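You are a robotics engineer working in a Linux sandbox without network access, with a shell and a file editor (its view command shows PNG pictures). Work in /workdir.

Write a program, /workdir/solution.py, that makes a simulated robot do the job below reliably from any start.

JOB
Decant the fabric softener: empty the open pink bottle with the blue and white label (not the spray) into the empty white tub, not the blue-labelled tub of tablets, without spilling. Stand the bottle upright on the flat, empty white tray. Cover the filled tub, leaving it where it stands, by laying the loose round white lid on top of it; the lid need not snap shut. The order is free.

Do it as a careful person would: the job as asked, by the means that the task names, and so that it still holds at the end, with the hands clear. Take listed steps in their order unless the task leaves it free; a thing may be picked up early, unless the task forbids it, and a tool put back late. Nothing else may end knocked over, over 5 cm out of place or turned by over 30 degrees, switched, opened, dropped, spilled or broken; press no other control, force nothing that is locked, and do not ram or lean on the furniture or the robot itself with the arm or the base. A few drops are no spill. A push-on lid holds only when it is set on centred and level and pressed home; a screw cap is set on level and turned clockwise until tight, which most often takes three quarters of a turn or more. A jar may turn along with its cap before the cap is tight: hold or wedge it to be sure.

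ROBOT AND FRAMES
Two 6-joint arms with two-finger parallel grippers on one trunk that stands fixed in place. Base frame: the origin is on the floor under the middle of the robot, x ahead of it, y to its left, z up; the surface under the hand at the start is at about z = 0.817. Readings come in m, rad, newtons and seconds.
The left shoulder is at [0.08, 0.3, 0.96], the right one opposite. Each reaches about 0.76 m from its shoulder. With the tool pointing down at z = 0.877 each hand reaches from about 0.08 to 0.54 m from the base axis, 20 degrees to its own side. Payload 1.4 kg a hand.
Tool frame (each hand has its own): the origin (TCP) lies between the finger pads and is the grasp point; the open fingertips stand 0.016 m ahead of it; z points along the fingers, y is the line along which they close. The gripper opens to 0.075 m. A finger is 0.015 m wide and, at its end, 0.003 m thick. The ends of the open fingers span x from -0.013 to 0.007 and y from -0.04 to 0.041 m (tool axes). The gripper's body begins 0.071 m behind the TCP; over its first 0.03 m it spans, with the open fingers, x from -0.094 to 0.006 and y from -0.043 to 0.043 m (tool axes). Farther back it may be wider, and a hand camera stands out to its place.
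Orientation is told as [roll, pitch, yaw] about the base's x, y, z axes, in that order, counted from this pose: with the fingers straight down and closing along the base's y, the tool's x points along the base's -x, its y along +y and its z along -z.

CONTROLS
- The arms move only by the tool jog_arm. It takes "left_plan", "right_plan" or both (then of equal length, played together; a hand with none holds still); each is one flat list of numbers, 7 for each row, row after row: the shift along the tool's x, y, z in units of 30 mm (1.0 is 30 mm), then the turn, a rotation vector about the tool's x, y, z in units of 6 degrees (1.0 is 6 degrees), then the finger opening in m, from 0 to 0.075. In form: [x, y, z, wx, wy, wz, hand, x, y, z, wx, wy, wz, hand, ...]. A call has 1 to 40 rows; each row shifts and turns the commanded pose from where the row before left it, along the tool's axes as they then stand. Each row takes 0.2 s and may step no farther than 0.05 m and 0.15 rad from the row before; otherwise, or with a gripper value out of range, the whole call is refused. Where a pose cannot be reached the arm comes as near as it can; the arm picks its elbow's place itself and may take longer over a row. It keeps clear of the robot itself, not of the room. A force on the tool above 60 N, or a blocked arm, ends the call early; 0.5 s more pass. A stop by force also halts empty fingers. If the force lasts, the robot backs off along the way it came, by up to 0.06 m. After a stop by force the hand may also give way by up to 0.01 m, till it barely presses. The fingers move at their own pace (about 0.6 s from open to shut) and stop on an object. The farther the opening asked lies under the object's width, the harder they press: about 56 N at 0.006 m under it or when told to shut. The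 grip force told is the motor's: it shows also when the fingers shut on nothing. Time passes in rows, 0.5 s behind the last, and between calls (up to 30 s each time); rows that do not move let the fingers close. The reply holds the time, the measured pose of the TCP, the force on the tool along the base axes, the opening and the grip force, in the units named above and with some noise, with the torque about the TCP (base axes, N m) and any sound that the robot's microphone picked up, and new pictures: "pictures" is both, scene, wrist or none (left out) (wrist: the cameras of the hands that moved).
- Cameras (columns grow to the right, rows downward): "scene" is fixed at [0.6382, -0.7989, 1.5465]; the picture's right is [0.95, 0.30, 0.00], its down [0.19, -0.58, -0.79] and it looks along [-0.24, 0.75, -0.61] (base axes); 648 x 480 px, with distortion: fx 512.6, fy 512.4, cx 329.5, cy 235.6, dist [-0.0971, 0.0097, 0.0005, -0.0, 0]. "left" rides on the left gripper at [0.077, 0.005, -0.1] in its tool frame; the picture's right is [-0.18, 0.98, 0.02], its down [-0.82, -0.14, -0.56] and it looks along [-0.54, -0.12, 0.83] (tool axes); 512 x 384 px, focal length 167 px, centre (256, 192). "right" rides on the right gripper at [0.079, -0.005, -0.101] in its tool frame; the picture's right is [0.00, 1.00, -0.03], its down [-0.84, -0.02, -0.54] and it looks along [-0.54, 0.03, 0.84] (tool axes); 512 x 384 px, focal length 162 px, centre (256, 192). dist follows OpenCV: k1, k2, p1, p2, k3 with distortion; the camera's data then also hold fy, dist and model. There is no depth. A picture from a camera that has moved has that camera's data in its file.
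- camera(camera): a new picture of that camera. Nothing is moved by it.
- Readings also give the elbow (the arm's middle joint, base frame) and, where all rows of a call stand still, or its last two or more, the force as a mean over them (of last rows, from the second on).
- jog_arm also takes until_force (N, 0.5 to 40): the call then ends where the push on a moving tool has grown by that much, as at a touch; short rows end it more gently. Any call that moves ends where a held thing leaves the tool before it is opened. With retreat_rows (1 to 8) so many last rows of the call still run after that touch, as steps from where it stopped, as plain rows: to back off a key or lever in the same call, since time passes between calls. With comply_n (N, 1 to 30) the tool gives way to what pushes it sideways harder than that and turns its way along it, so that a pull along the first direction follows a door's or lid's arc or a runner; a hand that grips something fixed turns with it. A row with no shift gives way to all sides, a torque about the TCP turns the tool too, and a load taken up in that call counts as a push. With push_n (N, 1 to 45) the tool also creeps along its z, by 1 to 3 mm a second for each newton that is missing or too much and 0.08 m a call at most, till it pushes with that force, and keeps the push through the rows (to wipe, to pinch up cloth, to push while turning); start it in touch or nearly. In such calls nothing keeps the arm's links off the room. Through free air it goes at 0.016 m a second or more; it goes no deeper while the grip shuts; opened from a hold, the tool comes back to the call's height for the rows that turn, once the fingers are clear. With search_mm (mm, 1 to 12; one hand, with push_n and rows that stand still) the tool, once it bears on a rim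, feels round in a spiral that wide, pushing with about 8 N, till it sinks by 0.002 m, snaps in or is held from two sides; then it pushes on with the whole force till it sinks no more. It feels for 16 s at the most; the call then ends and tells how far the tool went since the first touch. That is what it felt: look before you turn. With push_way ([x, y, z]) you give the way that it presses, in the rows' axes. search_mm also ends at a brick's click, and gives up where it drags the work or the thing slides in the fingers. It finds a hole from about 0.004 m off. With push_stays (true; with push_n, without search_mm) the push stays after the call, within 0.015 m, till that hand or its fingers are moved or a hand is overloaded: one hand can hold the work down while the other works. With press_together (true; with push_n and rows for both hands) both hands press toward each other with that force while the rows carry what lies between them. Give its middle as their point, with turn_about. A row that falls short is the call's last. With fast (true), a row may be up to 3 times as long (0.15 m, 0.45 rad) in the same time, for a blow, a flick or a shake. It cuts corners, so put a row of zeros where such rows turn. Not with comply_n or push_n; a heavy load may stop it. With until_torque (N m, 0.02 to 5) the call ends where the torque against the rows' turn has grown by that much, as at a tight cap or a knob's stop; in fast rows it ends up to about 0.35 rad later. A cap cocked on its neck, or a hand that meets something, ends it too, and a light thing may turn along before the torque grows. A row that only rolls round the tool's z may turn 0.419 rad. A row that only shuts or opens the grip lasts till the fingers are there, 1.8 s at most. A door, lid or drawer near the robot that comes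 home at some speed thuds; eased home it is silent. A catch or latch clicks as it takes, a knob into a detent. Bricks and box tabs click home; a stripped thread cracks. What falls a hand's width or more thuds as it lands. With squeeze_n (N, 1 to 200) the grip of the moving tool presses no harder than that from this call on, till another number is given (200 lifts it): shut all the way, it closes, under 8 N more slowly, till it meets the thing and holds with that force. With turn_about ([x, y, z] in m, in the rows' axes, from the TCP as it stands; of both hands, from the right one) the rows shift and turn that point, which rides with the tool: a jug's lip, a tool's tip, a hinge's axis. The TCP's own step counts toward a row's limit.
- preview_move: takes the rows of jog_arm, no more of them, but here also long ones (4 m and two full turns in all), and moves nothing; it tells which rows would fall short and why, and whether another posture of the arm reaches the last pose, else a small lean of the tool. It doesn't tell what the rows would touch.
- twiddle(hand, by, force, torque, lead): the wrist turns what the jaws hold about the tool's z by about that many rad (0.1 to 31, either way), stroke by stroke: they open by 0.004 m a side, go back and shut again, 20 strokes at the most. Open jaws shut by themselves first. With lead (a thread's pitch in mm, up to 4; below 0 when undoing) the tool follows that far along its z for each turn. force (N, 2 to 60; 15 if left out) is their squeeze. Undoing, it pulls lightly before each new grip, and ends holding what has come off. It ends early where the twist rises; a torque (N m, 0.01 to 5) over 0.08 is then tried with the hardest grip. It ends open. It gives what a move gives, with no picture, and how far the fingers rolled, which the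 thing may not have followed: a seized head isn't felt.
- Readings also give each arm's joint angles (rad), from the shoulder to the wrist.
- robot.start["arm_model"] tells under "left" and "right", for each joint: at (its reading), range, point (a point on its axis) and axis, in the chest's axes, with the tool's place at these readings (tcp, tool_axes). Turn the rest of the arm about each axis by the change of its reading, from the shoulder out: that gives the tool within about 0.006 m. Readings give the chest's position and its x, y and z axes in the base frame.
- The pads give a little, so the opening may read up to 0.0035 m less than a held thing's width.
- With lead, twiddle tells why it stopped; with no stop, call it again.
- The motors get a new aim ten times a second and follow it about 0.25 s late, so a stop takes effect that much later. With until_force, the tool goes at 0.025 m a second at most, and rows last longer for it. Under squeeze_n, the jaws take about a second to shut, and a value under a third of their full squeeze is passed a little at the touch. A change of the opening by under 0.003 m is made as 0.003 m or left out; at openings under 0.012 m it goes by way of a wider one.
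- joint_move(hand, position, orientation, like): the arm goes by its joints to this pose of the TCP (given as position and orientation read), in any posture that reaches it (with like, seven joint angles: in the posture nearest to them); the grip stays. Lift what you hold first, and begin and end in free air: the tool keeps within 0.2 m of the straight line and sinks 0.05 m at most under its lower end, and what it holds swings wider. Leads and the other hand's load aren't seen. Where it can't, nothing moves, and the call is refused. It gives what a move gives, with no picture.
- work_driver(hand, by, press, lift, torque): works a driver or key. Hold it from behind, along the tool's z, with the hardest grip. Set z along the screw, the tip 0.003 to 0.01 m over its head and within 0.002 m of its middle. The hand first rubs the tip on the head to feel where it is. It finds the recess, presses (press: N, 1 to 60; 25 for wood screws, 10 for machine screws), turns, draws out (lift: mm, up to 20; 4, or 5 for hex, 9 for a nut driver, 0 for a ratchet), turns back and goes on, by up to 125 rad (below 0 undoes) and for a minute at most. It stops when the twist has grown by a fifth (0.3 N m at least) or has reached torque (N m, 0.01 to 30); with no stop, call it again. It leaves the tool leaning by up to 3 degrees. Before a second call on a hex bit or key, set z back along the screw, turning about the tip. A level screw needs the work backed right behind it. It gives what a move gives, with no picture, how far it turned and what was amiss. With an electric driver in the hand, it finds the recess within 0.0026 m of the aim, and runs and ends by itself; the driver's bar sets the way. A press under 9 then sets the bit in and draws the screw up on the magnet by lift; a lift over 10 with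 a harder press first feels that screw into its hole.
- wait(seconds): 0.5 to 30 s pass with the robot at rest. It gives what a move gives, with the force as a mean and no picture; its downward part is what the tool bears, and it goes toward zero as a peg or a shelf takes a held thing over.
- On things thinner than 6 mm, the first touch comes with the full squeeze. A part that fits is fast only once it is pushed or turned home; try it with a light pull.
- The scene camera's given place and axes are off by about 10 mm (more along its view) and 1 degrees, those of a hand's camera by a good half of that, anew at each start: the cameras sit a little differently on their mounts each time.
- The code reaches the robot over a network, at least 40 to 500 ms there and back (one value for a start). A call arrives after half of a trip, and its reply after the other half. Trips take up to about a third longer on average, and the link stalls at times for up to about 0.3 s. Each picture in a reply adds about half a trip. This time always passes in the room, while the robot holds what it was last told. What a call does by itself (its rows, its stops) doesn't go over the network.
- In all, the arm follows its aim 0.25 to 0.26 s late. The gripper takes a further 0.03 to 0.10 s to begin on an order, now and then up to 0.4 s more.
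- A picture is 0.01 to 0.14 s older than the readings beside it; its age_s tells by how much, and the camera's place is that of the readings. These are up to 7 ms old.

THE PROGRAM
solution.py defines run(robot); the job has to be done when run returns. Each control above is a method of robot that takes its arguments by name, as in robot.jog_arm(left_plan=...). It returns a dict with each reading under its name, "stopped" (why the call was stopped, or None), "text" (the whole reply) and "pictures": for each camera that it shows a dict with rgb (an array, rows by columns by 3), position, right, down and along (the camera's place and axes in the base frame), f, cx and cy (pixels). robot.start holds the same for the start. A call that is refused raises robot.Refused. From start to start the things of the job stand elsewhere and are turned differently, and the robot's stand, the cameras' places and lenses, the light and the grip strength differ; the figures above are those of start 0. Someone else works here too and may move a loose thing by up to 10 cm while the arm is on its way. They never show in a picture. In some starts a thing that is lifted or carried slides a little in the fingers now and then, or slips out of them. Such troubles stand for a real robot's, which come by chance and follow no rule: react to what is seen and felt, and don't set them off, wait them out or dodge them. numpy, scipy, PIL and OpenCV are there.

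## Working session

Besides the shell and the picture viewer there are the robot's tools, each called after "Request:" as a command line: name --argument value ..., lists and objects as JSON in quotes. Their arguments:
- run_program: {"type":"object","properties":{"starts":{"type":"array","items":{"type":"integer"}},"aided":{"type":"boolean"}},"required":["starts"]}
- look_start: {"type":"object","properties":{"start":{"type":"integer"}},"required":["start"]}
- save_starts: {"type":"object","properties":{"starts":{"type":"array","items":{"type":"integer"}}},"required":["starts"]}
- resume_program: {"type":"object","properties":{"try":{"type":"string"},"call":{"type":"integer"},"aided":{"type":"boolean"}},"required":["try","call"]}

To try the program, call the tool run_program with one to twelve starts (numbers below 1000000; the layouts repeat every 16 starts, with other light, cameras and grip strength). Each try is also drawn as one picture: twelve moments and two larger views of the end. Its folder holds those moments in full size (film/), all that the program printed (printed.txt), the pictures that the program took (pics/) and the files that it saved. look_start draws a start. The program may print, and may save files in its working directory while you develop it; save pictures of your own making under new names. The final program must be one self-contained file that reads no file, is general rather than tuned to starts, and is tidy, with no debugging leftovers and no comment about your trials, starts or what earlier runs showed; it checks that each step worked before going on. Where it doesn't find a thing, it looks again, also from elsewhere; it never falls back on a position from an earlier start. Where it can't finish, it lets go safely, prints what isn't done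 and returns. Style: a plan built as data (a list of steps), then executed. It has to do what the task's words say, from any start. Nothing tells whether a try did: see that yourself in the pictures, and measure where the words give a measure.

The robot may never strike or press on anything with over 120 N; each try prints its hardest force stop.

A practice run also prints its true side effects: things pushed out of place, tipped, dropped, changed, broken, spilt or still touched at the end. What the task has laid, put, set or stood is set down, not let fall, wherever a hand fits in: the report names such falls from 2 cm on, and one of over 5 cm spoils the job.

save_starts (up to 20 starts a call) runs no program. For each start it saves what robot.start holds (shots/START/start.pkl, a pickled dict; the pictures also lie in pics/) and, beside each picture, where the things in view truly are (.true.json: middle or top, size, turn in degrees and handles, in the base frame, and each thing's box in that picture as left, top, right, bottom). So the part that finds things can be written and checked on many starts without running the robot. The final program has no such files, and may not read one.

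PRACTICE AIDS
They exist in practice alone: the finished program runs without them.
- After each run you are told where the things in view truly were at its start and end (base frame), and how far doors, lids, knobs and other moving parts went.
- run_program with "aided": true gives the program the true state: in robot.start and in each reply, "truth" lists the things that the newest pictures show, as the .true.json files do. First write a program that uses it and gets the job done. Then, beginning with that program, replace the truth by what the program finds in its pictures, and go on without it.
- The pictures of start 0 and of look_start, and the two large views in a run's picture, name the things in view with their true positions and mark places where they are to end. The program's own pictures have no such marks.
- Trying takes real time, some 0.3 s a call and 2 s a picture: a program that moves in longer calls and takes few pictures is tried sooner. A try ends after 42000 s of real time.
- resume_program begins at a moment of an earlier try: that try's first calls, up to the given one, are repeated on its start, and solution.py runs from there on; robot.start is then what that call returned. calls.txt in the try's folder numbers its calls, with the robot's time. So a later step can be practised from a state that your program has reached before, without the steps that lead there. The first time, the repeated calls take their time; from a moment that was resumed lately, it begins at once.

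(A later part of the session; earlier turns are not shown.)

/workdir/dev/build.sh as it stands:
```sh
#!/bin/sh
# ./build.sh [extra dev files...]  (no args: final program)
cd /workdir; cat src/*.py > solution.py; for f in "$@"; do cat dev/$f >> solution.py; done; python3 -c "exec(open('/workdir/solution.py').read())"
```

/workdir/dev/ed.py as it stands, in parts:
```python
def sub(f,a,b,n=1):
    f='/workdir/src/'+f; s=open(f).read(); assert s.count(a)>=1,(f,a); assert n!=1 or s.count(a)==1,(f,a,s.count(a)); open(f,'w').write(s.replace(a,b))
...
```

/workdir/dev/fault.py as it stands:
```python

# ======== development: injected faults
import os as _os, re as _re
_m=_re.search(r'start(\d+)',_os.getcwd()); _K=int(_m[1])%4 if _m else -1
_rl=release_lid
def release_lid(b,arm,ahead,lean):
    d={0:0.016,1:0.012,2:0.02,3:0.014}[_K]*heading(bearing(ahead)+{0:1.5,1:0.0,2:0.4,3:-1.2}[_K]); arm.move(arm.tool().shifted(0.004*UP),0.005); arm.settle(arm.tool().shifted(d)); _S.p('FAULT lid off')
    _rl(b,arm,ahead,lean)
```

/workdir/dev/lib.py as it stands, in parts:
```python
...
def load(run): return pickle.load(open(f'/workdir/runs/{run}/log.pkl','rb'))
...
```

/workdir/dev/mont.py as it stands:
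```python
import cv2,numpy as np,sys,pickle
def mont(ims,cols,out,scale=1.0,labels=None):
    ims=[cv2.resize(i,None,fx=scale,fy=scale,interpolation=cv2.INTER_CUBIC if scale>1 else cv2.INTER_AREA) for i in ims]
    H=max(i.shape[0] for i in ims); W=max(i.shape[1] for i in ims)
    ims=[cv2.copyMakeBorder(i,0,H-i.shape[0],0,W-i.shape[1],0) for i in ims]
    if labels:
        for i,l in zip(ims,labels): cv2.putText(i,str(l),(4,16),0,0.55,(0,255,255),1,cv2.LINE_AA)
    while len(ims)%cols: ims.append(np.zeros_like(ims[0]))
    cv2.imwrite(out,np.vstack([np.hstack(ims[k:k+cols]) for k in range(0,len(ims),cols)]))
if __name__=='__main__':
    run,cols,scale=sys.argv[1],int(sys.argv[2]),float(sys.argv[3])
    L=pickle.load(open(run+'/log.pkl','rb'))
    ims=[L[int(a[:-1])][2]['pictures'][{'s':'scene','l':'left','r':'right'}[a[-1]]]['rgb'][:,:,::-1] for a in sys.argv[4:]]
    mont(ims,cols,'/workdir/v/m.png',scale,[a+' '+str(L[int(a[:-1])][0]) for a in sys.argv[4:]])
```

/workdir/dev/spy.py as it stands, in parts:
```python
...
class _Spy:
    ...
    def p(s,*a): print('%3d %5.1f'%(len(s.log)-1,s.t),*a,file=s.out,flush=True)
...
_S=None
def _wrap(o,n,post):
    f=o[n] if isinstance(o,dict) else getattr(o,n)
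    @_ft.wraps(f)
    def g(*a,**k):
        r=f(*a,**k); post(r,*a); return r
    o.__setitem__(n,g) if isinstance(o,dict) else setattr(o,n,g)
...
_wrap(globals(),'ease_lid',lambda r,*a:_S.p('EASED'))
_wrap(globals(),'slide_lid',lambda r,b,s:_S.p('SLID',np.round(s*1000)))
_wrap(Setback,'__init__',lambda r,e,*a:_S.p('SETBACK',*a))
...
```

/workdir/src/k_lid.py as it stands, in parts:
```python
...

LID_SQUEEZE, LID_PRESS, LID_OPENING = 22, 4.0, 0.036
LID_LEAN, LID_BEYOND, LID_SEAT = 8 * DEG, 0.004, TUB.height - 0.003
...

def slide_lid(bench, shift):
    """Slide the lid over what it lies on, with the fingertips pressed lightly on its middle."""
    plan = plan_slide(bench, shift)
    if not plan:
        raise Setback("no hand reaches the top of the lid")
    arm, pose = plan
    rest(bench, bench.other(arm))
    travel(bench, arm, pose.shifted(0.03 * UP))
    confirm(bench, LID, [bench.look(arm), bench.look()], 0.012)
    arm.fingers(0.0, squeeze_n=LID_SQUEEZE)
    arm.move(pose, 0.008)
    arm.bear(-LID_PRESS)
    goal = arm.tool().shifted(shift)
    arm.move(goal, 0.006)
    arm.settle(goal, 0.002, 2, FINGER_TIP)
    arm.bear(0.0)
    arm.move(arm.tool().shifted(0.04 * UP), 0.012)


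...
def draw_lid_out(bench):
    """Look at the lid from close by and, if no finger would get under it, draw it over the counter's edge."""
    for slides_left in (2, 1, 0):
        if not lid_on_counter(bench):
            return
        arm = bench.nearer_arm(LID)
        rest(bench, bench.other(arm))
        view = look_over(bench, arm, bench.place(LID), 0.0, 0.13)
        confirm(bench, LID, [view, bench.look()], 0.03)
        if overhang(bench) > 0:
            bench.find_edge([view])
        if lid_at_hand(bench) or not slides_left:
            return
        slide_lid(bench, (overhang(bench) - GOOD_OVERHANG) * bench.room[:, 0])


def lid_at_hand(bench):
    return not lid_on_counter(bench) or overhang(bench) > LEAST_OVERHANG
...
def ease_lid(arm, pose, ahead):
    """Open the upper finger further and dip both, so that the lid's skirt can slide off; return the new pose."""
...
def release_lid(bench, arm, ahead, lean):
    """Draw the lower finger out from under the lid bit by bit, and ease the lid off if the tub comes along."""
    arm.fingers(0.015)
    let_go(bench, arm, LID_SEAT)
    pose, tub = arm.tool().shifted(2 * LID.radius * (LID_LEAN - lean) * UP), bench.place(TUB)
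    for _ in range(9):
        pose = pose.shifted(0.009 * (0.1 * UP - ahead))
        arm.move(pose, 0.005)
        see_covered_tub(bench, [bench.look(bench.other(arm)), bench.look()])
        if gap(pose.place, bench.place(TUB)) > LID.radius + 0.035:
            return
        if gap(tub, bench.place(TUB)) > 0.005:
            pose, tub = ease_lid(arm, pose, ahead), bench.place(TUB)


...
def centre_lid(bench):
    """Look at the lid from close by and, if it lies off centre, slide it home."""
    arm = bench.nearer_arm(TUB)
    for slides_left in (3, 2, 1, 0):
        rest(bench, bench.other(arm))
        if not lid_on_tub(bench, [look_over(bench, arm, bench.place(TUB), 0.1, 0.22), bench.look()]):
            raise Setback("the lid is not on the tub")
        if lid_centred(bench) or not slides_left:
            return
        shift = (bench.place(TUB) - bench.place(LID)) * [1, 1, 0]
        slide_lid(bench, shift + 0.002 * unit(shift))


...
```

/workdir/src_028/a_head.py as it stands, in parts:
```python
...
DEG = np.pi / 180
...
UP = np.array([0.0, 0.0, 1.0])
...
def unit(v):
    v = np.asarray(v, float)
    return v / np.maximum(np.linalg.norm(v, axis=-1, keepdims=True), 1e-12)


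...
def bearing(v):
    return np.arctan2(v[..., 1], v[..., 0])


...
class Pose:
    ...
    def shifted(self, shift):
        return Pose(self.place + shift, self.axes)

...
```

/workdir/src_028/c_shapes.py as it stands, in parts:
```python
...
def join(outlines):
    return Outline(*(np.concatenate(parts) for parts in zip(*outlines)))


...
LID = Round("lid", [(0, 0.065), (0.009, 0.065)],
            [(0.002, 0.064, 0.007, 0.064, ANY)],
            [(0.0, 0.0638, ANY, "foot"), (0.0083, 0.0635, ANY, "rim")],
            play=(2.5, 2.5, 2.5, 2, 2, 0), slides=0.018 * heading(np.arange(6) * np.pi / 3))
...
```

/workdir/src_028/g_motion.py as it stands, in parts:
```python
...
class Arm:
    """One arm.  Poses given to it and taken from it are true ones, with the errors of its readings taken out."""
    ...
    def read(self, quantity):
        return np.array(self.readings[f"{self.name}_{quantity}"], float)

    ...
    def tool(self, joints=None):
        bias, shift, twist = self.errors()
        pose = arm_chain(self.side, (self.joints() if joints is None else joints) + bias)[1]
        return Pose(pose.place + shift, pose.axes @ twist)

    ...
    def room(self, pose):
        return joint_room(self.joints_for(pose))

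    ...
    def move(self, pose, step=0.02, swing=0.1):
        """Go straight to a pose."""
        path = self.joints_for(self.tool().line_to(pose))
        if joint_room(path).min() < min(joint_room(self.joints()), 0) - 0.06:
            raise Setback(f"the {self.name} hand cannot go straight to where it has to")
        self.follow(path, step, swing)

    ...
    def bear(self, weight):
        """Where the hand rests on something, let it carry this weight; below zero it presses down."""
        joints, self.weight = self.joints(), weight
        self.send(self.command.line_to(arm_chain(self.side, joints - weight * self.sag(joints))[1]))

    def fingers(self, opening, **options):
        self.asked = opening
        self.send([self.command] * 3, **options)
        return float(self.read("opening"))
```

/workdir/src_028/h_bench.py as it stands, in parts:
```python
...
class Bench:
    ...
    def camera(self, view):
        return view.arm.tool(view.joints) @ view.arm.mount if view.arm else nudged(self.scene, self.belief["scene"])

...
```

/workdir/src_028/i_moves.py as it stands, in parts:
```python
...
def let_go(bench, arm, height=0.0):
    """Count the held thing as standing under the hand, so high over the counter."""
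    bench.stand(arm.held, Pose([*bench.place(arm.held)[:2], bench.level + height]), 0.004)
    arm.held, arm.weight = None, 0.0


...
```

```bash
cd /workdir; for s in 130 139 135 140; do echo == $s; sed -n '/>> centre_lid/,$p' runs/029_start$s/trace.txt | grep -v "pink\|>>\|<<\|tray\|bottle" | head -20 | sed 's/(<[^>]*>,//; s/True [a-z][^[]*//' | cut -c1-110; done
```

```text
== 130
199 248.0 locate tub [ 0.638 -0.049  0.875] tilt 0.0 err [4. 2. 0.] ttilt 0
199 248.0 locate lid [ 0.644 -0.046  0.925] tilt 5.1 err [ 1.  0. -2.] ttilt 5
202 251.0 locate lid [ 0.645 -0.046  0.926] tilt 5.1 err [ 2. -0. -1.] ttilt 5
203 256.4 fingers right 0.0 [ 0.635 -0.048  0.965] az 24 pitch 40 10.9
205 259.5 bear (-4.0,) [ 0.641 -0.046  0.945] None
208 263.4 settle right 2.2 w -7.7 room 0.63
209 264.8 bear (0.0,) [ 0.632 -0.048  0.947] None
210 266.9 SLID [-10.  -5.  -0.]
213 268.5 locate tub [ 0.637 -0.05   0.876] tilt 0.0 err [3. 1. 1.] ttilt 0
213 268.5 locate lid [ 0.643 -0.046  0.926] tilt 5.1 err [ 0. -0. -1.] ttilt 5
216 271.6 locate lid [ 0.644 -0.046  0.926] tilt 5.0 err [ 1. -0. -1.] ttilt 5
217 277.0 fingers right 0.0 [ 0.634 -0.048  0.97 ] az 24 pitch 40 11.3
219 280.2 bear (-4.0,) [ 0.64  -0.045  0.945] None
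222 283.9 settle right 2.0 w -8.7 room 0.65
223 285.3 bear (0.0,) [ 0.633 -0.047  0.947] None
224 287.3 SLID [-10.  -5.  -0.]
227 289.0 locate tub [ 0.637 -0.051  0.876] tilt 0.0 err [ 3. -0.  1.] ttilt 0
227 289.0 locate lid [ 0.646 -0.046  0.926] tilt 4.9 err [ 3. -0. -1.] ttilt 5
230 292.1 locate lid [ 0.645 -0.046  0.926] tilt 5.1 err [ 2. -0. -1.] ttilt 5
231 297.5 fingers right 0.0 [ 0.639 -0.048  0.973] az 24 pitch 40 6.8
== 139
220 332.3 locate tub [ 0.597 -0.124  0.877] tilt 0.0 err [ 1. -0.  0.] ttilt 0
220 332.3 locate lid [ 0.602 -0.132  0.928] tilt 8.7 err [-1.  0. -1.] ttilt 5
223 336.3 locate lid [ 0.603 -0.132  0.928] tilt 5.5 err [-0.  0. -1.] ttilt 5
224 342.5 fingers right 0.0 [ 0.6   -0.133  0.981] az 18 pitch 49 10.0
226 346.4 bear (-4.0,) [ 0.599 -0.133  0.949] None
229 351.1 settle right 2.4 w -5.7 room 0.61
230 352.6 bear (0.0,) [ 0.593 -0.125  0.951] None
231 354.7 SLID [-8.  9. -0.]
234 356.6 locate tub [ 0.594 -0.122  0.878] tilt 0.0 err [ 1. -0.  1.] ttilt 0
234 356.6 locate lid [ 0.598 -0.127  0.928] tilt 6.9 err [-1. -0. -1.] ttilt 5
237 360.4 locate lid [ 0.599 -0.127  0.928] tilt 5.2 err [-0. -0. -1.] ttilt 5
238 366.9 fingers right 0.0 [ 0.593 -0.128  0.97 ] az 18 pitch 51 2.6
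240 370.5 bear (-4.0,) [ 0.595 -0.128  0.949] None
243 375.1 settle right 0.9 w -5.6 room 0.63
244 376.6 bear (0.0,) [ 0.588 -0.123  0.95 ] None
245 378.6 SLID [-7.  6. -0.]
248 380.5 locate tub [ 0.593 -0.122  0.878] tilt 0.0 err [-0. -1.  1.] ttilt 0
248 380.5 locate lid [ 0.597 -0.127  0.928] tilt 9.4 err [-1.  0. -1.] ttilt 5
251 384.4 locate lid [ 0.597 -0.127  0.928] tilt 5.3 err [-1.  0. -1.] ttilt 5
252 390.7 fingers right 0.0 [ 0.593 -0.129  0.967] az 18 pitch 51 3.6
== 135
200 244.6 locate tub [ 0.573 -0.099  0.862] tilt 0.0 err [ 1. -2. -0.] ttilt 0
200 244.6 locate lid [ 0.58  -0.103  0.912] tilt 5.4 err [ 0. -0. -2.] ttilt 5
203 248.2 locate lid [ 0.58  -0.104  0.912] tilt 5.6 err [ 0. -1. -2.] ttilt 5
204 253.7 fingers right 0.0 [ 0.578 -0.102  0.962] az 21 pitch 59 0.1
206 256.9 bear (-4.0,) [ 0.578 -0.104  0.935] None
209 260.8 settle right 3.4 w -7.2 room 0.57
210 262.0 bear (0.0,) [ 0.571 -0.101  0.937] None
211 263.8 SLID [-10.   5.  -0.]
214 265.5 locate tub [ 0.572 -0.098  0.862] tilt 0.0 err [ 1. -1.  0.] ttilt 0
214 265.5 locate lid [ 0.578 -0.102  0.912] tilt 5.1 err [ 0.  1. -2.] ttilt 5
217 269.3 locate lid [ 0.579 -0.103  0.912] tilt 5.4 err [ 1.  0. -2.] ttilt 5
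218 274.6 fingers right 0.0 [ 0.577 -0.102  0.963] az 21 pitch 59 7.0
220 277.8 bear (-4.0,) [ 0.575 -0.103  0.934] None
223 281.7 settle right 1.3 w -7.0 room 0.56
224 283.1 bear (0.0,) [ 0.568 -0.1    0.937] None
225 285.1 SLID [-8.  5. -0.]
228 286.8 locate tub [ 0.571 -0.099  0.862] tilt 0.0 err [ 1. -2.  0.] ttilt 0
228 286.8 locate lid [ 0.577 -0.102  0.912] tilt 5.0 err [ 1. -0. -2.] ttilt 5
231 290.4 locate lid [ 0.577 -0.102  0.912] tilt 5.1 err [ 1. -0. -2.] ttilt 5
232 295.8 fingers right 0.0 [ 0.577 -0.103  0.961] az 21 pitch 60 3.2
== 140
203 296.0 locate tub [ 0.568 -0.05   0.858] tilt 0.0 err [ 3. -0. -1.] ttilt 0
203 296.0 locate lid [ 0.568 -0.05   0.908] tilt 0.6 err [ 4. -1.  0.] ttilt 0
204 298.9 fingers left 0.075 [0.299 0.381 1.051] az -15 pitch 57 0.0
206 303.8 fingers right 0.075 [ 0.298 -0.381  1.05 ] az 15 pitch 58 0.0
212 303.8 locate tub [ 0.567 -0.05   0.859] tilt 0.0 err [ 2. -0. -0.] ttilt 0
212 303.8 locate lid [ 0.568 -0.05   0.909] tilt 2.0 err [ 4. -1.  1.] ttilt 0
212 303.8 cpu 54
```

```bash
cd /workdir/dev; python3 - <<'E'
from ed import *
sub('k_lid.py','def slide_lid(bench, shift):','def slide_lid(bench, shift, press):')
sub('k_lid.py','arm.bear(-LID_PRESS)','arm.bear(-press)')
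sub('k_lid.py','LID_SQUEEZE, LID_PRESS, LID_OPENING = 22, 4.0, 0.036','LID_SQUEEZE, LID_OPENING = 22, 0.036\nPRESS_ON_COUNTER, PRESS_ON_TUB = 4.0, 1.3')
sub('k_lid.py','* bench.room[:, 0])\n\n\ndef lid_at_hand','* bench.room[:, 0], PRESS_ON_COUNTER)\n\n\ndef lid_at_hand')
sub('k_lid.py','slide_lid(bench, shift + 0.002 * unit(shift))','slide_lid(bench, shift + 0.005 * unit(shift), PRESS_ON_TUB)')
s=open('spy.py').read()
s=s.replace("lambda r,b,s:_S.p('SLID'","lambda r,b,s,p:_S.p('SLID'")
open('spy.py','w').write(s)
open('res.sh','w').write('''#!/bin/sh
cd /workdir/dev; cat > resume.py <<X

# ======== development: replay a log, then go on live
class _Re:
    def __init__(s,r): s.r=r; s.L=_pk.load(open('/workdir/runs/$1/log.pkl','rb')); s.start=s.L[0][2]; s.Refused=r.Refused; s.i=0
    def __getattr__(s,n):
        def f(**k):
            s.i+=1
            if s.i>$2: return getattr(s.r,n)(**k)
            assert s.L[s.i][0]==n; return s.L[s.i][2]
        return f
_run2=run
def run(robot): _run2(_Re(robot))
_b0=Arm.bear
def _bear(arm,w):
    if w==0 and _S.r.i>$2:
        _S.camera(camera='scene'); _S.p('MID',[(_S.T[n]['centre'],_S.T[n]['tilt']) for n in ('soap paste tub','lid')])
    _b0(arm,w)
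Arm.bear=_bear
X
./build.sh spy.py fault.py resume.py
''')
E
chmod +x res.sh; ./res.sh 029_start130 199
```

```text
(no output)
```

Request:
resume_program --try "029_start130" --call 199 --aided true

```text
start 130: the program ran to its end; ended at 420 s after 106 calls; force stops 0; side effects: none; picture: runs/030_start130/film.png
truly, at the start (base frame, m): pink softener bottle middle [0.675, 0.109, 0.921], turned 180.0 degrees; soap paste tub middle [0.634, -0.05, 0.875], turned -138.0 degrees; enamel soap tray middle [0.556, 0.273, 0.835], turned -169.0 degrees; lid middle [0.48, -0.302, 0.831], turned 176.0 degrees; scrub brush middle [0.728, -0.17, 0.846], turned -58.0 degrees; jaw of peg tray one middle [0.785, 0.224, 0.836], turned to -0.0 degrees (shut 0.0, open 17.0); red clothes peg middle [0.794, 0.221, 0.836], turned -98.0 degrees; jaw of peg tray two middle [0.778, 0.134, 0.836], turned to -0.0 degrees (shut 0.0, open 17.0); beige clothes peg middle [0.787, 0.132, 0.836], turned -93.0 degrees; jaw of peg tray three middle [0.815, 0.222, 0.836], turned to -0.0 degrees (shut 0.0, open 17.0); green clothes peg middle [0.823, 0.219, 0.836], turned -95.0 degrees; wad of soap ends middle [0.778, -0.526, 0.849], turned -94.0 degrees; jaw of peg tray four middle [0.808, 0.132, 0.836], turned to -0.0 degrees (shut 0.0, open 17.0)
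truly, at the end (base frame, m): pink softener bottle middle [0.558, 0.27, 0.925], turned -168.0 degrees; soap paste tub middle [0.634, -0.051, 0.875], turned -139.0 degrees; enamel soap tray middle [0.556, 0.273, 0.835], turned -169.0 degrees; lid middle [0.643, -0.046, 0.927], turned -166.0 degrees
truly, parts that move: jaw of peg tray one turns from 0 (shut) to 17 (open) degrees: -0 at the start, -0 to -0 on the way, -0 at the end; jaw of peg tray two turns from 0 (shut) to 17 (open) degrees: -0 at the start, -0 to -0 on the way, -0 at the end; jaw of peg tray three turns from 0 (shut) to 17 (open) degrees: -0 at the start, -0 to -0 on the way, -0 at the end; jaw of peg tray four turns from 0 (shut) to 17 (open) degrees: -0 at the start, -0 to -0 on the way, -0 at the end; jaw of peg tray six turns from 0 (shut) to 17 (open) degrees: -0 at the start, -0 to -0 on the way, -0 at the end; jaw of peg tray eight turns from 0 (shut) to 17 (open) degrees: -0 at the start, -0 to -0 on the way, -0 at the end; jaw of peg tray five turns from 0 (shut) to 17 (open) degrees: -0 at the start, -0 to -0 on the way, -0 at the end; right counter door turns from 0 (shut) to 105 (open) degrees: 0 at the start, 0 to 0 on the way, 0 at the end
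Not done: centre the lid; bring the hands clear and see that all still holds
```

```bash
cd /workdir; cat > dev/tl.sh <<'E'
#!/bin/sh
r=${1:-$(ls -d /workdir/runs/* | tail -1)}; echo $r; sed -n '/>> centre_lid/,$p' $r/trace.txt | grep -v "pink\|>>\|<<\|tray\|bottle\|fingers" | head -${2:-26} | sed 's/(<[^>]*>,//; s/True [a-z][^[]*//' | cut -c1-110
E
chmod +x dev/tl.sh; dev/tl.sh
```

```text
/workdir/runs/030_start130
199 248.0 locate tub [ 0.638 -0.049  0.875] tilt 0.0 err [4. 2. 0.] ttilt 0
199 248.0 locate lid [ 0.644 -0.046  0.925] tilt 5.1 err [ 1.  0. -2.] ttilt 5
202 280.2 locate lid [ 0.645 -0.046  0.926] tilt 4.9 err [ 2. -0. -1.] ttilt 5
205 288.1 bear (-1.3,) [ 0.638 -0.046  0.947] None
208 291.8 settle right 2.1 w -3.4 room 0.65
209 291.8 MID [([0.634, -0.051, 0.875], 0), ([0.643, -0.046, 0.927], 5)]
210 293.0 bear (0.0,) [ 0.627 -0.051  0.948] None
211 295.0 SLID [-13.  -6.  -0.]
214 296.6 locate tub [ 0.637 -0.051  0.876] tilt 0.0 err [ 3. -0.  1.] ttilt 0
214 296.6 locate lid [ 0.646 -0.046  0.926] tilt 5.1 err [ 3. -0. -1.] ttilt 5
217 299.6 locate lid [ 0.646 -0.046  0.926] tilt 4.9 err [ 3. -0. -1.] ttilt 5
220 307.9 bear (-1.3,) [ 0.644 -0.045  0.946] None
223 311.6 settle right 2.4 w -3.9 room 0.65
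224 311.6 MID [([0.634, -0.051, 0.875], 0), ([0.643, -0.046, 0.927], 5)]
225 312.8 bear (0.0,) [ 0.633 -0.05   0.947] None
226 314.8 SLID [-13.  -7.  -0.]
229 316.4 locate tub [ 0.638 -0.05   0.876] tilt 0.0 err [4. 1. 1.] ttilt 0
229 316.4 locate lid [ 0.646 -0.046  0.926] tilt 4.9 err [ 3.  0. -1.] ttilt 5
232 319.3 locate lid [ 0.645 -0.046  0.926] tilt 5.0 err [ 2.  0. -1.] ttilt 5
235 327.6 bear (-1.3,) [ 0.642 -0.046  0.946] None
238 331.3 settle right 1.9 w -3.5 room 0.67
239 331.3 MID [([0.634, -0.051, 0.875], 0), ([0.643, -0.046, 0.927], 5)]
240 332.5 bear (0.0,) [ 0.628 -0.051  0.948] None
241 334.5 SLID [-13.  -7.  -0.]
244 336.1 locate tub [ 0.638 -0.05   0.876] tilt 0.0 err [4. 1. 1.] ttilt 0
244 336.1 locate lid [ 0.646 -0.046  0.926] tilt 5.1 err [ 3. -0. -1.] ttilt 5
```

```bash
cd /workdir; cp src_028/k_lid.py src/k_lid.py; python3 - <<'E'
import sys,glob,cv2,json,numpy as np,os
sys.path.insert(0,'dev')
from mont import mont
ims=[];lab=[]
print(' '.join(l.split()[0]+l.split()[3][0] for l in open('runs/028_start171/calls.txt').read().split('\n')[168:205]))
for cam,h in (('scene',58),('left',44)):
  F=[f for f in sorted(glob.glob(f'runs/028_start171/pics/*_{cam}.png')) if 176<=int(os.path.basename(f)[:3])<=200][-6:]
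  for f in F:
    j=json.load(open(f[:-3]+'json')); d=np.array([0.58,-0.125,0.925])-j['position']
    u,v=[int(j[c]+j['f']*(d@j[a])/(d@j['along'])) for c,a in(('cx','right'),('cy','down'))]
    ims.append(cv2.resize(cv2.getRectSubPix(cv2.imread(f),(2*h,2*h),(u,v)),(240,240),interpolation=cv2.INTER_CUBIC));lab.append(os.path.basename(f)[:5])
mont(ims,6,'v/m.png',1.0,lab)
E
```

```text
169c 170j 171c 172c 173j 174c 175c 176c 177j 178c 179c 180c 181j 182j 183j 184j 185j 186c 187c 188j 189c 190c 191j 192c 193c 194j 195c 196c 197j 198c 199c 200j 201j 202c 203c 204c 205j
```

View /workdir/v/m.png

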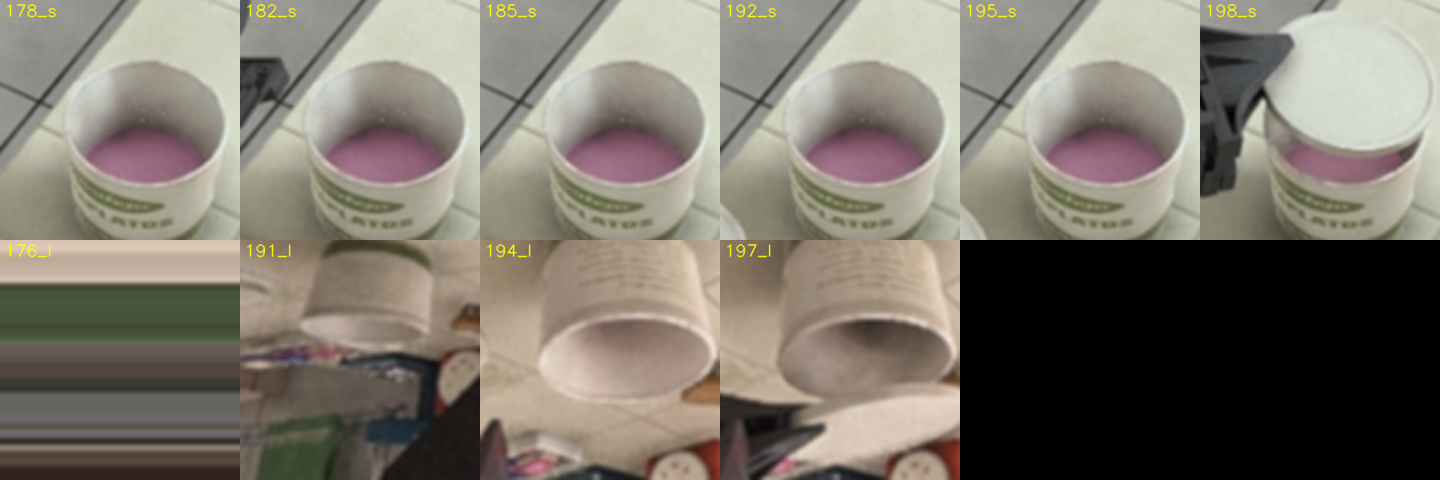

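```bash
cd /workdir; cat > dev/rel.py <<'E'
import sys,glob,cv2,json,numpy as np,os
from mont import mont
ims=[];lab=[]
run,first=sys.argv[1],int(sys.argv[2]); at=np.array(sys.argv[3:6],float)
for cam,h in (('scene',52),('left',40)):
  F=[f for f in sorted(glob.glob(f'/workdir/runs/{run}/pics/*_{cam}.png')) if first<=int(os.path.basename(f)[:3])][:6]
  for f in F:
    j=json.load(open(f[:-3]+'json')); d=at-j['position']
    u,v=[int(j[c]+j['f']*(d@j[a])/(d@j['along'])) for c,a in(('cx','right'),('cy','down'))]
    ims.append(cv2.resize(cv2.getRectSubPix(cv2.imread(f),(2*h,2*h),(u,v)),(240,240),interpolation=cv2.INTER_CUBIC));lab.append(os.path.basename(f)[:5])
mont(ims,6,'/workdir/v/m.png',1.0,lab)
E
python3 dev/rel.py 028_start171 200 0.588 -0.125 0.93
```

```text
(no output)
```

View /workdir/v/m.png

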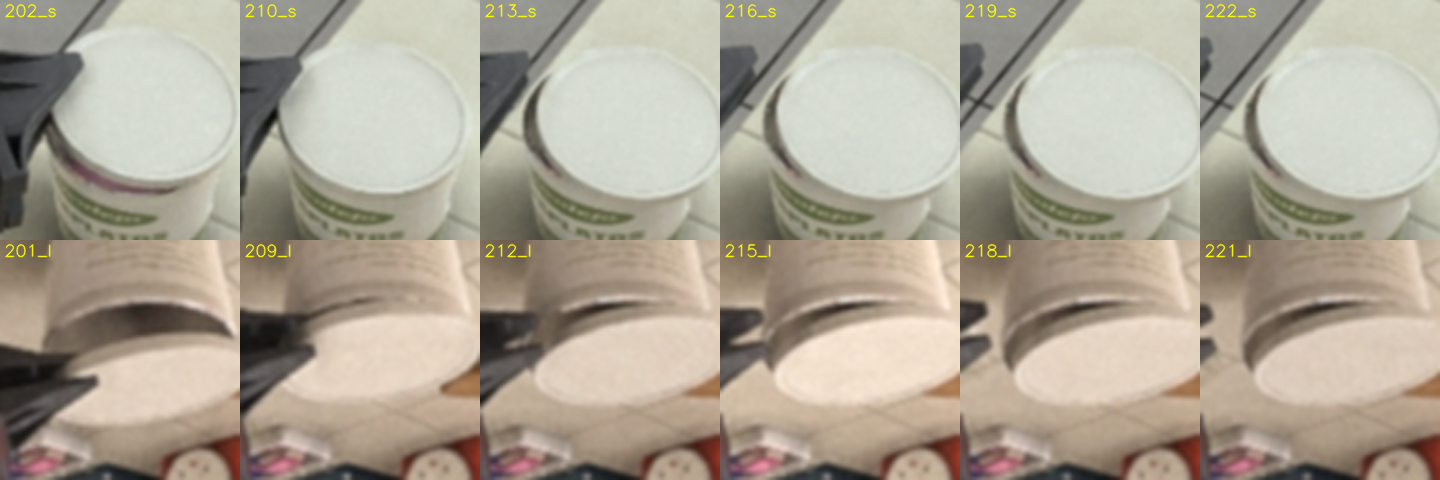

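```bash
cd /workdir/dev; for s in 139 130 135 138 129 140; do echo $s $(grep -B3 FAULT ../runs/029_start$s/trace.txt | cut -c1-22); done
sed -i "s/_wrap(globals(),'slide_lid',lambda r,b,s,p:_S.p('SLID',np.round(s\*1000)))/_wrap(globals(),'push_lid_home',lambda r,*a:_S.p('PUSHED'))/" spy.py
cat > rx.sh <<'E'
#!/bin/sh
# rx.sh run call dipdeg
cd /workdir/dev; cat > resume.py <<X

class _Re:
    def __init__(s,r): s.r=r; s.L=_pk.load(open('/workdir/runs/$1/log.pkl','rb')); s.start=s.L[0][2]; s.Refused=r.Refused; s.i=0
    def __getattr__(s,n):
        def f(**k):
            s.i+=1
            if s.i>$2: return getattr(s.r,n)(**k)
            assert s.L[s.i][0]==n; return s.L[s.i][2]
        return f
class _End(BaseException): pass
_run2=run
def run(robot):
    try: _run2(_Re(robot))
    except _End: pass
def release_lid(bench,arm,ahead,lean):
    Z={}
    def see(tag):
        _S.camera(camera='scene'); t,l=_S.T['soap paste tub'],_S.T['lid']; t0=Z.setdefault('t',np.array(t['centre'])); f=lambda p:'%.0f/%.0f'%(1000*(p-t0)@ahead,1000*(p-t0)[2])
        _S.p('X',tag,'tcp',f(arm.tool().place),'tub',f(t['centre']),t['tilt'],'lid',f(l['centre']),l['tilt'])
    z=arm.tool().axes[:,2]; see('held lean %.0f sw %.0f'%(lean/DEG,(bearing(z)-bearing(ahead))/DEG)); arm.fingers(0.015); let_go(bench,arm,LID_SEAT); see('open')
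    pose=arm.tool().shifted(2*LID.radius*(LID_LEAN-lean)*UP)
    for k in range($3//10): pose=ease_lid(arm,pose,ahead); see('dip')
    for k in range(8):
        pose=pose.shifted(0.003*(0.1*UP-ahead)); arm.move(pose,0.003); see(k)
    raise _End
X
./build.sh spy.py resume.py
E
chmod +x rx.sh; N=$(grep -B2 FAULT ../runs/029_start139/trace.txt | head -1 | cut -d' ' -f1); echo $N; ./rx.sh 029_start139 $N 0
```

```text
139 188 290.4 settle right 189 291.6 settle right 193 297.4 settle right 193 297.4 FAULT lid of
130 164 208.4 settle right 166 210.6 settle right 169 214.4 settle right 169 214.4 FAULT lid of
135 167 210.1 settle right 169 212.1 settle right 173 216.8 settle right 173 216.8 FAULT lid of
138 161 213.0 settle right 163 215.0 settle right 166 218.9 settle right 166 218.9 FAULT lid of
129 169 214.1 settle right 171 216.3 settle right 174 219.9 settle right 174 219.9 FAULT lid of
140 173 256.4 settle right 174 257.6 settle right 177 262.2 settle right 177 262.2 FAULT lid of
189
```

Request:
resume_program --try "029_start139" --call 189 --aided true

```text
start 139: the program ran to its end; ended at 341 s after 19 calls; force stops 0; side effects: the hand isn't clear of paste tub/cap; picture: runs/031_start139/film.png
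truly, at the start (base frame, m): pink softener bottle middle [0.703, 0.053, 0.923], turned -71.0 degrees; soap paste tub middle [0.596, -0.123, 0.877], turned -9.0 degrees; enamel soap tray middle [0.591, 0.259, 0.837], turned -116.0 degrees; lid middle [0.517, -0.278, 0.833], turned 178.0 degrees; jaw of peg tray one middle [0.799, 0.261, 0.838], turned to -0.0 degrees (shut 0.0, open 17.0); red clothes peg middle [0.809, 0.258, 0.838], turned -95.0 degrees; jaw of peg tray two middle [0.796, 0.17, 0.838], turned to -0.0 degrees (shut 0.0, open 17.0); beige clothes peg middle [0.806, 0.168, 0.838], turned -90.0 degrees; jaw of peg tray three middle [0.829, 0.26, 0.838], turned to -0.0 degrees (shut 0.0, open 17.0); green clothes peg middle [0.839, 0.257, 0.838], turned -92.0 degrees
truly, at the end (base frame, m): pink softener bottle middle [0.596, 0.257, 0.927], turned -54.0 degrees; soap paste tub middle [0.595, -0.123, 0.877], turned -10.0 degrees; enamel soap tray middle [0.591, 0.259, 0.837], turned -116.0 degrees; lid middle [0.595, -0.123, 0.926], turned -171.0 degrees; scrub brush middle [0.84, -0.154, 0.848], turned -147.0 degrees; blue soap bar middle [0.801, 0.033, 0.844], turned -82.0 degrees; yellow sponge middle [0.9, 0.01, 0.843]; jaw of peg tray two middle [0.796, 0.17, 0.838], turned to -0.0 degrees (shut 0.0, open 17.0); beige clothes peg middle [0.806, 0.168, 0.838], turned -90.0 degrees; jaw of peg tray four middle [0.826, 0.17, 0.838], turned to -0.0 degrees (shut 0.0, open 17.0)
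truly, parts that move: jaw of peg tray one turns from 0 (shut) to 17 (open) degrees: -0 at the start, -0 to -0 on the way, -0 at the end; jaw of peg tray two turns from 0 (shut) to 17 (open) degrees: -0 at the start, -0 to -0 on the way, -0 at the end; jaw of peg tray three turns from 0 (shut) to 17 (open) degrees: -0 at the start, -0 to -0 on the way, -0 at the end; jaw of peg tray four turns from 0 (shut) to 17 (open) degrees: -0 at the start, -0 to -0 on the way, -0 at the end; jaw of peg tray six turns from 0 (shut) to 17 (open) degrees: -0 at the start, -0 to -0 on the way, -0 at the end; jaw of peg tray eight turns from 0 (shut) to 17 (open) degrees: -0 at the start, -0 to -0 on the way, -0 at the end; jaw of peg tray five turns from 0 (shut) to 17 (open) degrees: -0 at the start, -0 to -0 on the way, -0 at the end; right counter door turns from 0 (shut) to 105 (open) degrees: 0 at the start, 0 to 0 on the way, 0 at the end
```

```bash
cd /workdir; grep " X " $(ls -d runs/* | tail -1)/trace.txt | cut -d' ' -f4-; dev/rx.sh 029_start139 189 10
```

```text
held lean 8 sw 39 tcp -55/64 tub 0/0 0 lid 1/56 8
open tcp -55/65 tub 0/0 0 lid 2/55 8
0 tcp -57/64 tub 0/0 0 lid 1/55 7
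1 tcp -62/65 tub 0/0 0 lid 1/55 7
2 tcp -64/64 tub 0/0 0 lid 0/54 7
3 tcp -67/65 tub -1/0 0 lid -1/55 7
4 tcp -71/67 tub -1/0 0 lid -1/55 7
5 tcp -74/66 tub -1/0 0 lid -0/55 7
6 tcp -76/66 tub -1/0 0 lid -1/55 7
7 tcp -79/67 tub -1/0 0 lid -1/49 0
```

```bash
cd /workdir/dev; python3 - <<'E'
from ed import *
sub('k_lid.py','''    for _ in range(9):
        pose = pose.shifted(0.009 * (0.1 * UP - ahead))
        arm.move(pose, 0.005)
''','''    for _ in range(27):
        pose = pose.shifted(0.003 * (0.1 * UP - ahead))
        arm.move(pose, 0.003)
''')
open('fault.py','w').write('''
# ======== development: true state during the release
_rl=release_lid; _Z={}
def release_lid(b,arm,ahead,lean):
    _Z.update(t=np.array(_S.T['soap paste tub']['centre']),a=ahead,arm=arm); _S.p('X lean %.0f sw %.0f'%(lean/DEG,(bearing(arm.tool().axes[:,2])-bearing(ahead))/DEG))
    try: _rl(b,arm,ahead,lean)
    finally: _Z.clear()
def _see(r,b,v):
    if _Z:
        t,l=_S.T['soap paste tub'],_S.T['lid']; f=lambda p:round(1000*(p-_Z['t'])@_Z['a'])
        _S.p('X','%d:t%d/%d,l%d/%d'%(f(_Z['arm'].tool().place),f(t['centre']),t['tilt'],f(l['centre']),l['tilt']))
_wrap(globals(),'see_covered_tub',_see)
''')
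E
./build.sh spy.py fault.py; cat > xs.sh <<'E'
#!/bin/sh
for r in /workdir/runs/$1_*; do echo "${r##*start}: $(grep " X \|EASED\|PUSHED" $r/trace.txt | cut -d' ' -f3- | sed 's/^X //' | awk -F: '$2==""||$2!=p{printf "%s ",$0} {p=$2}')"; done
E
chmod +x xs.sh
```

```text
(no output)
```

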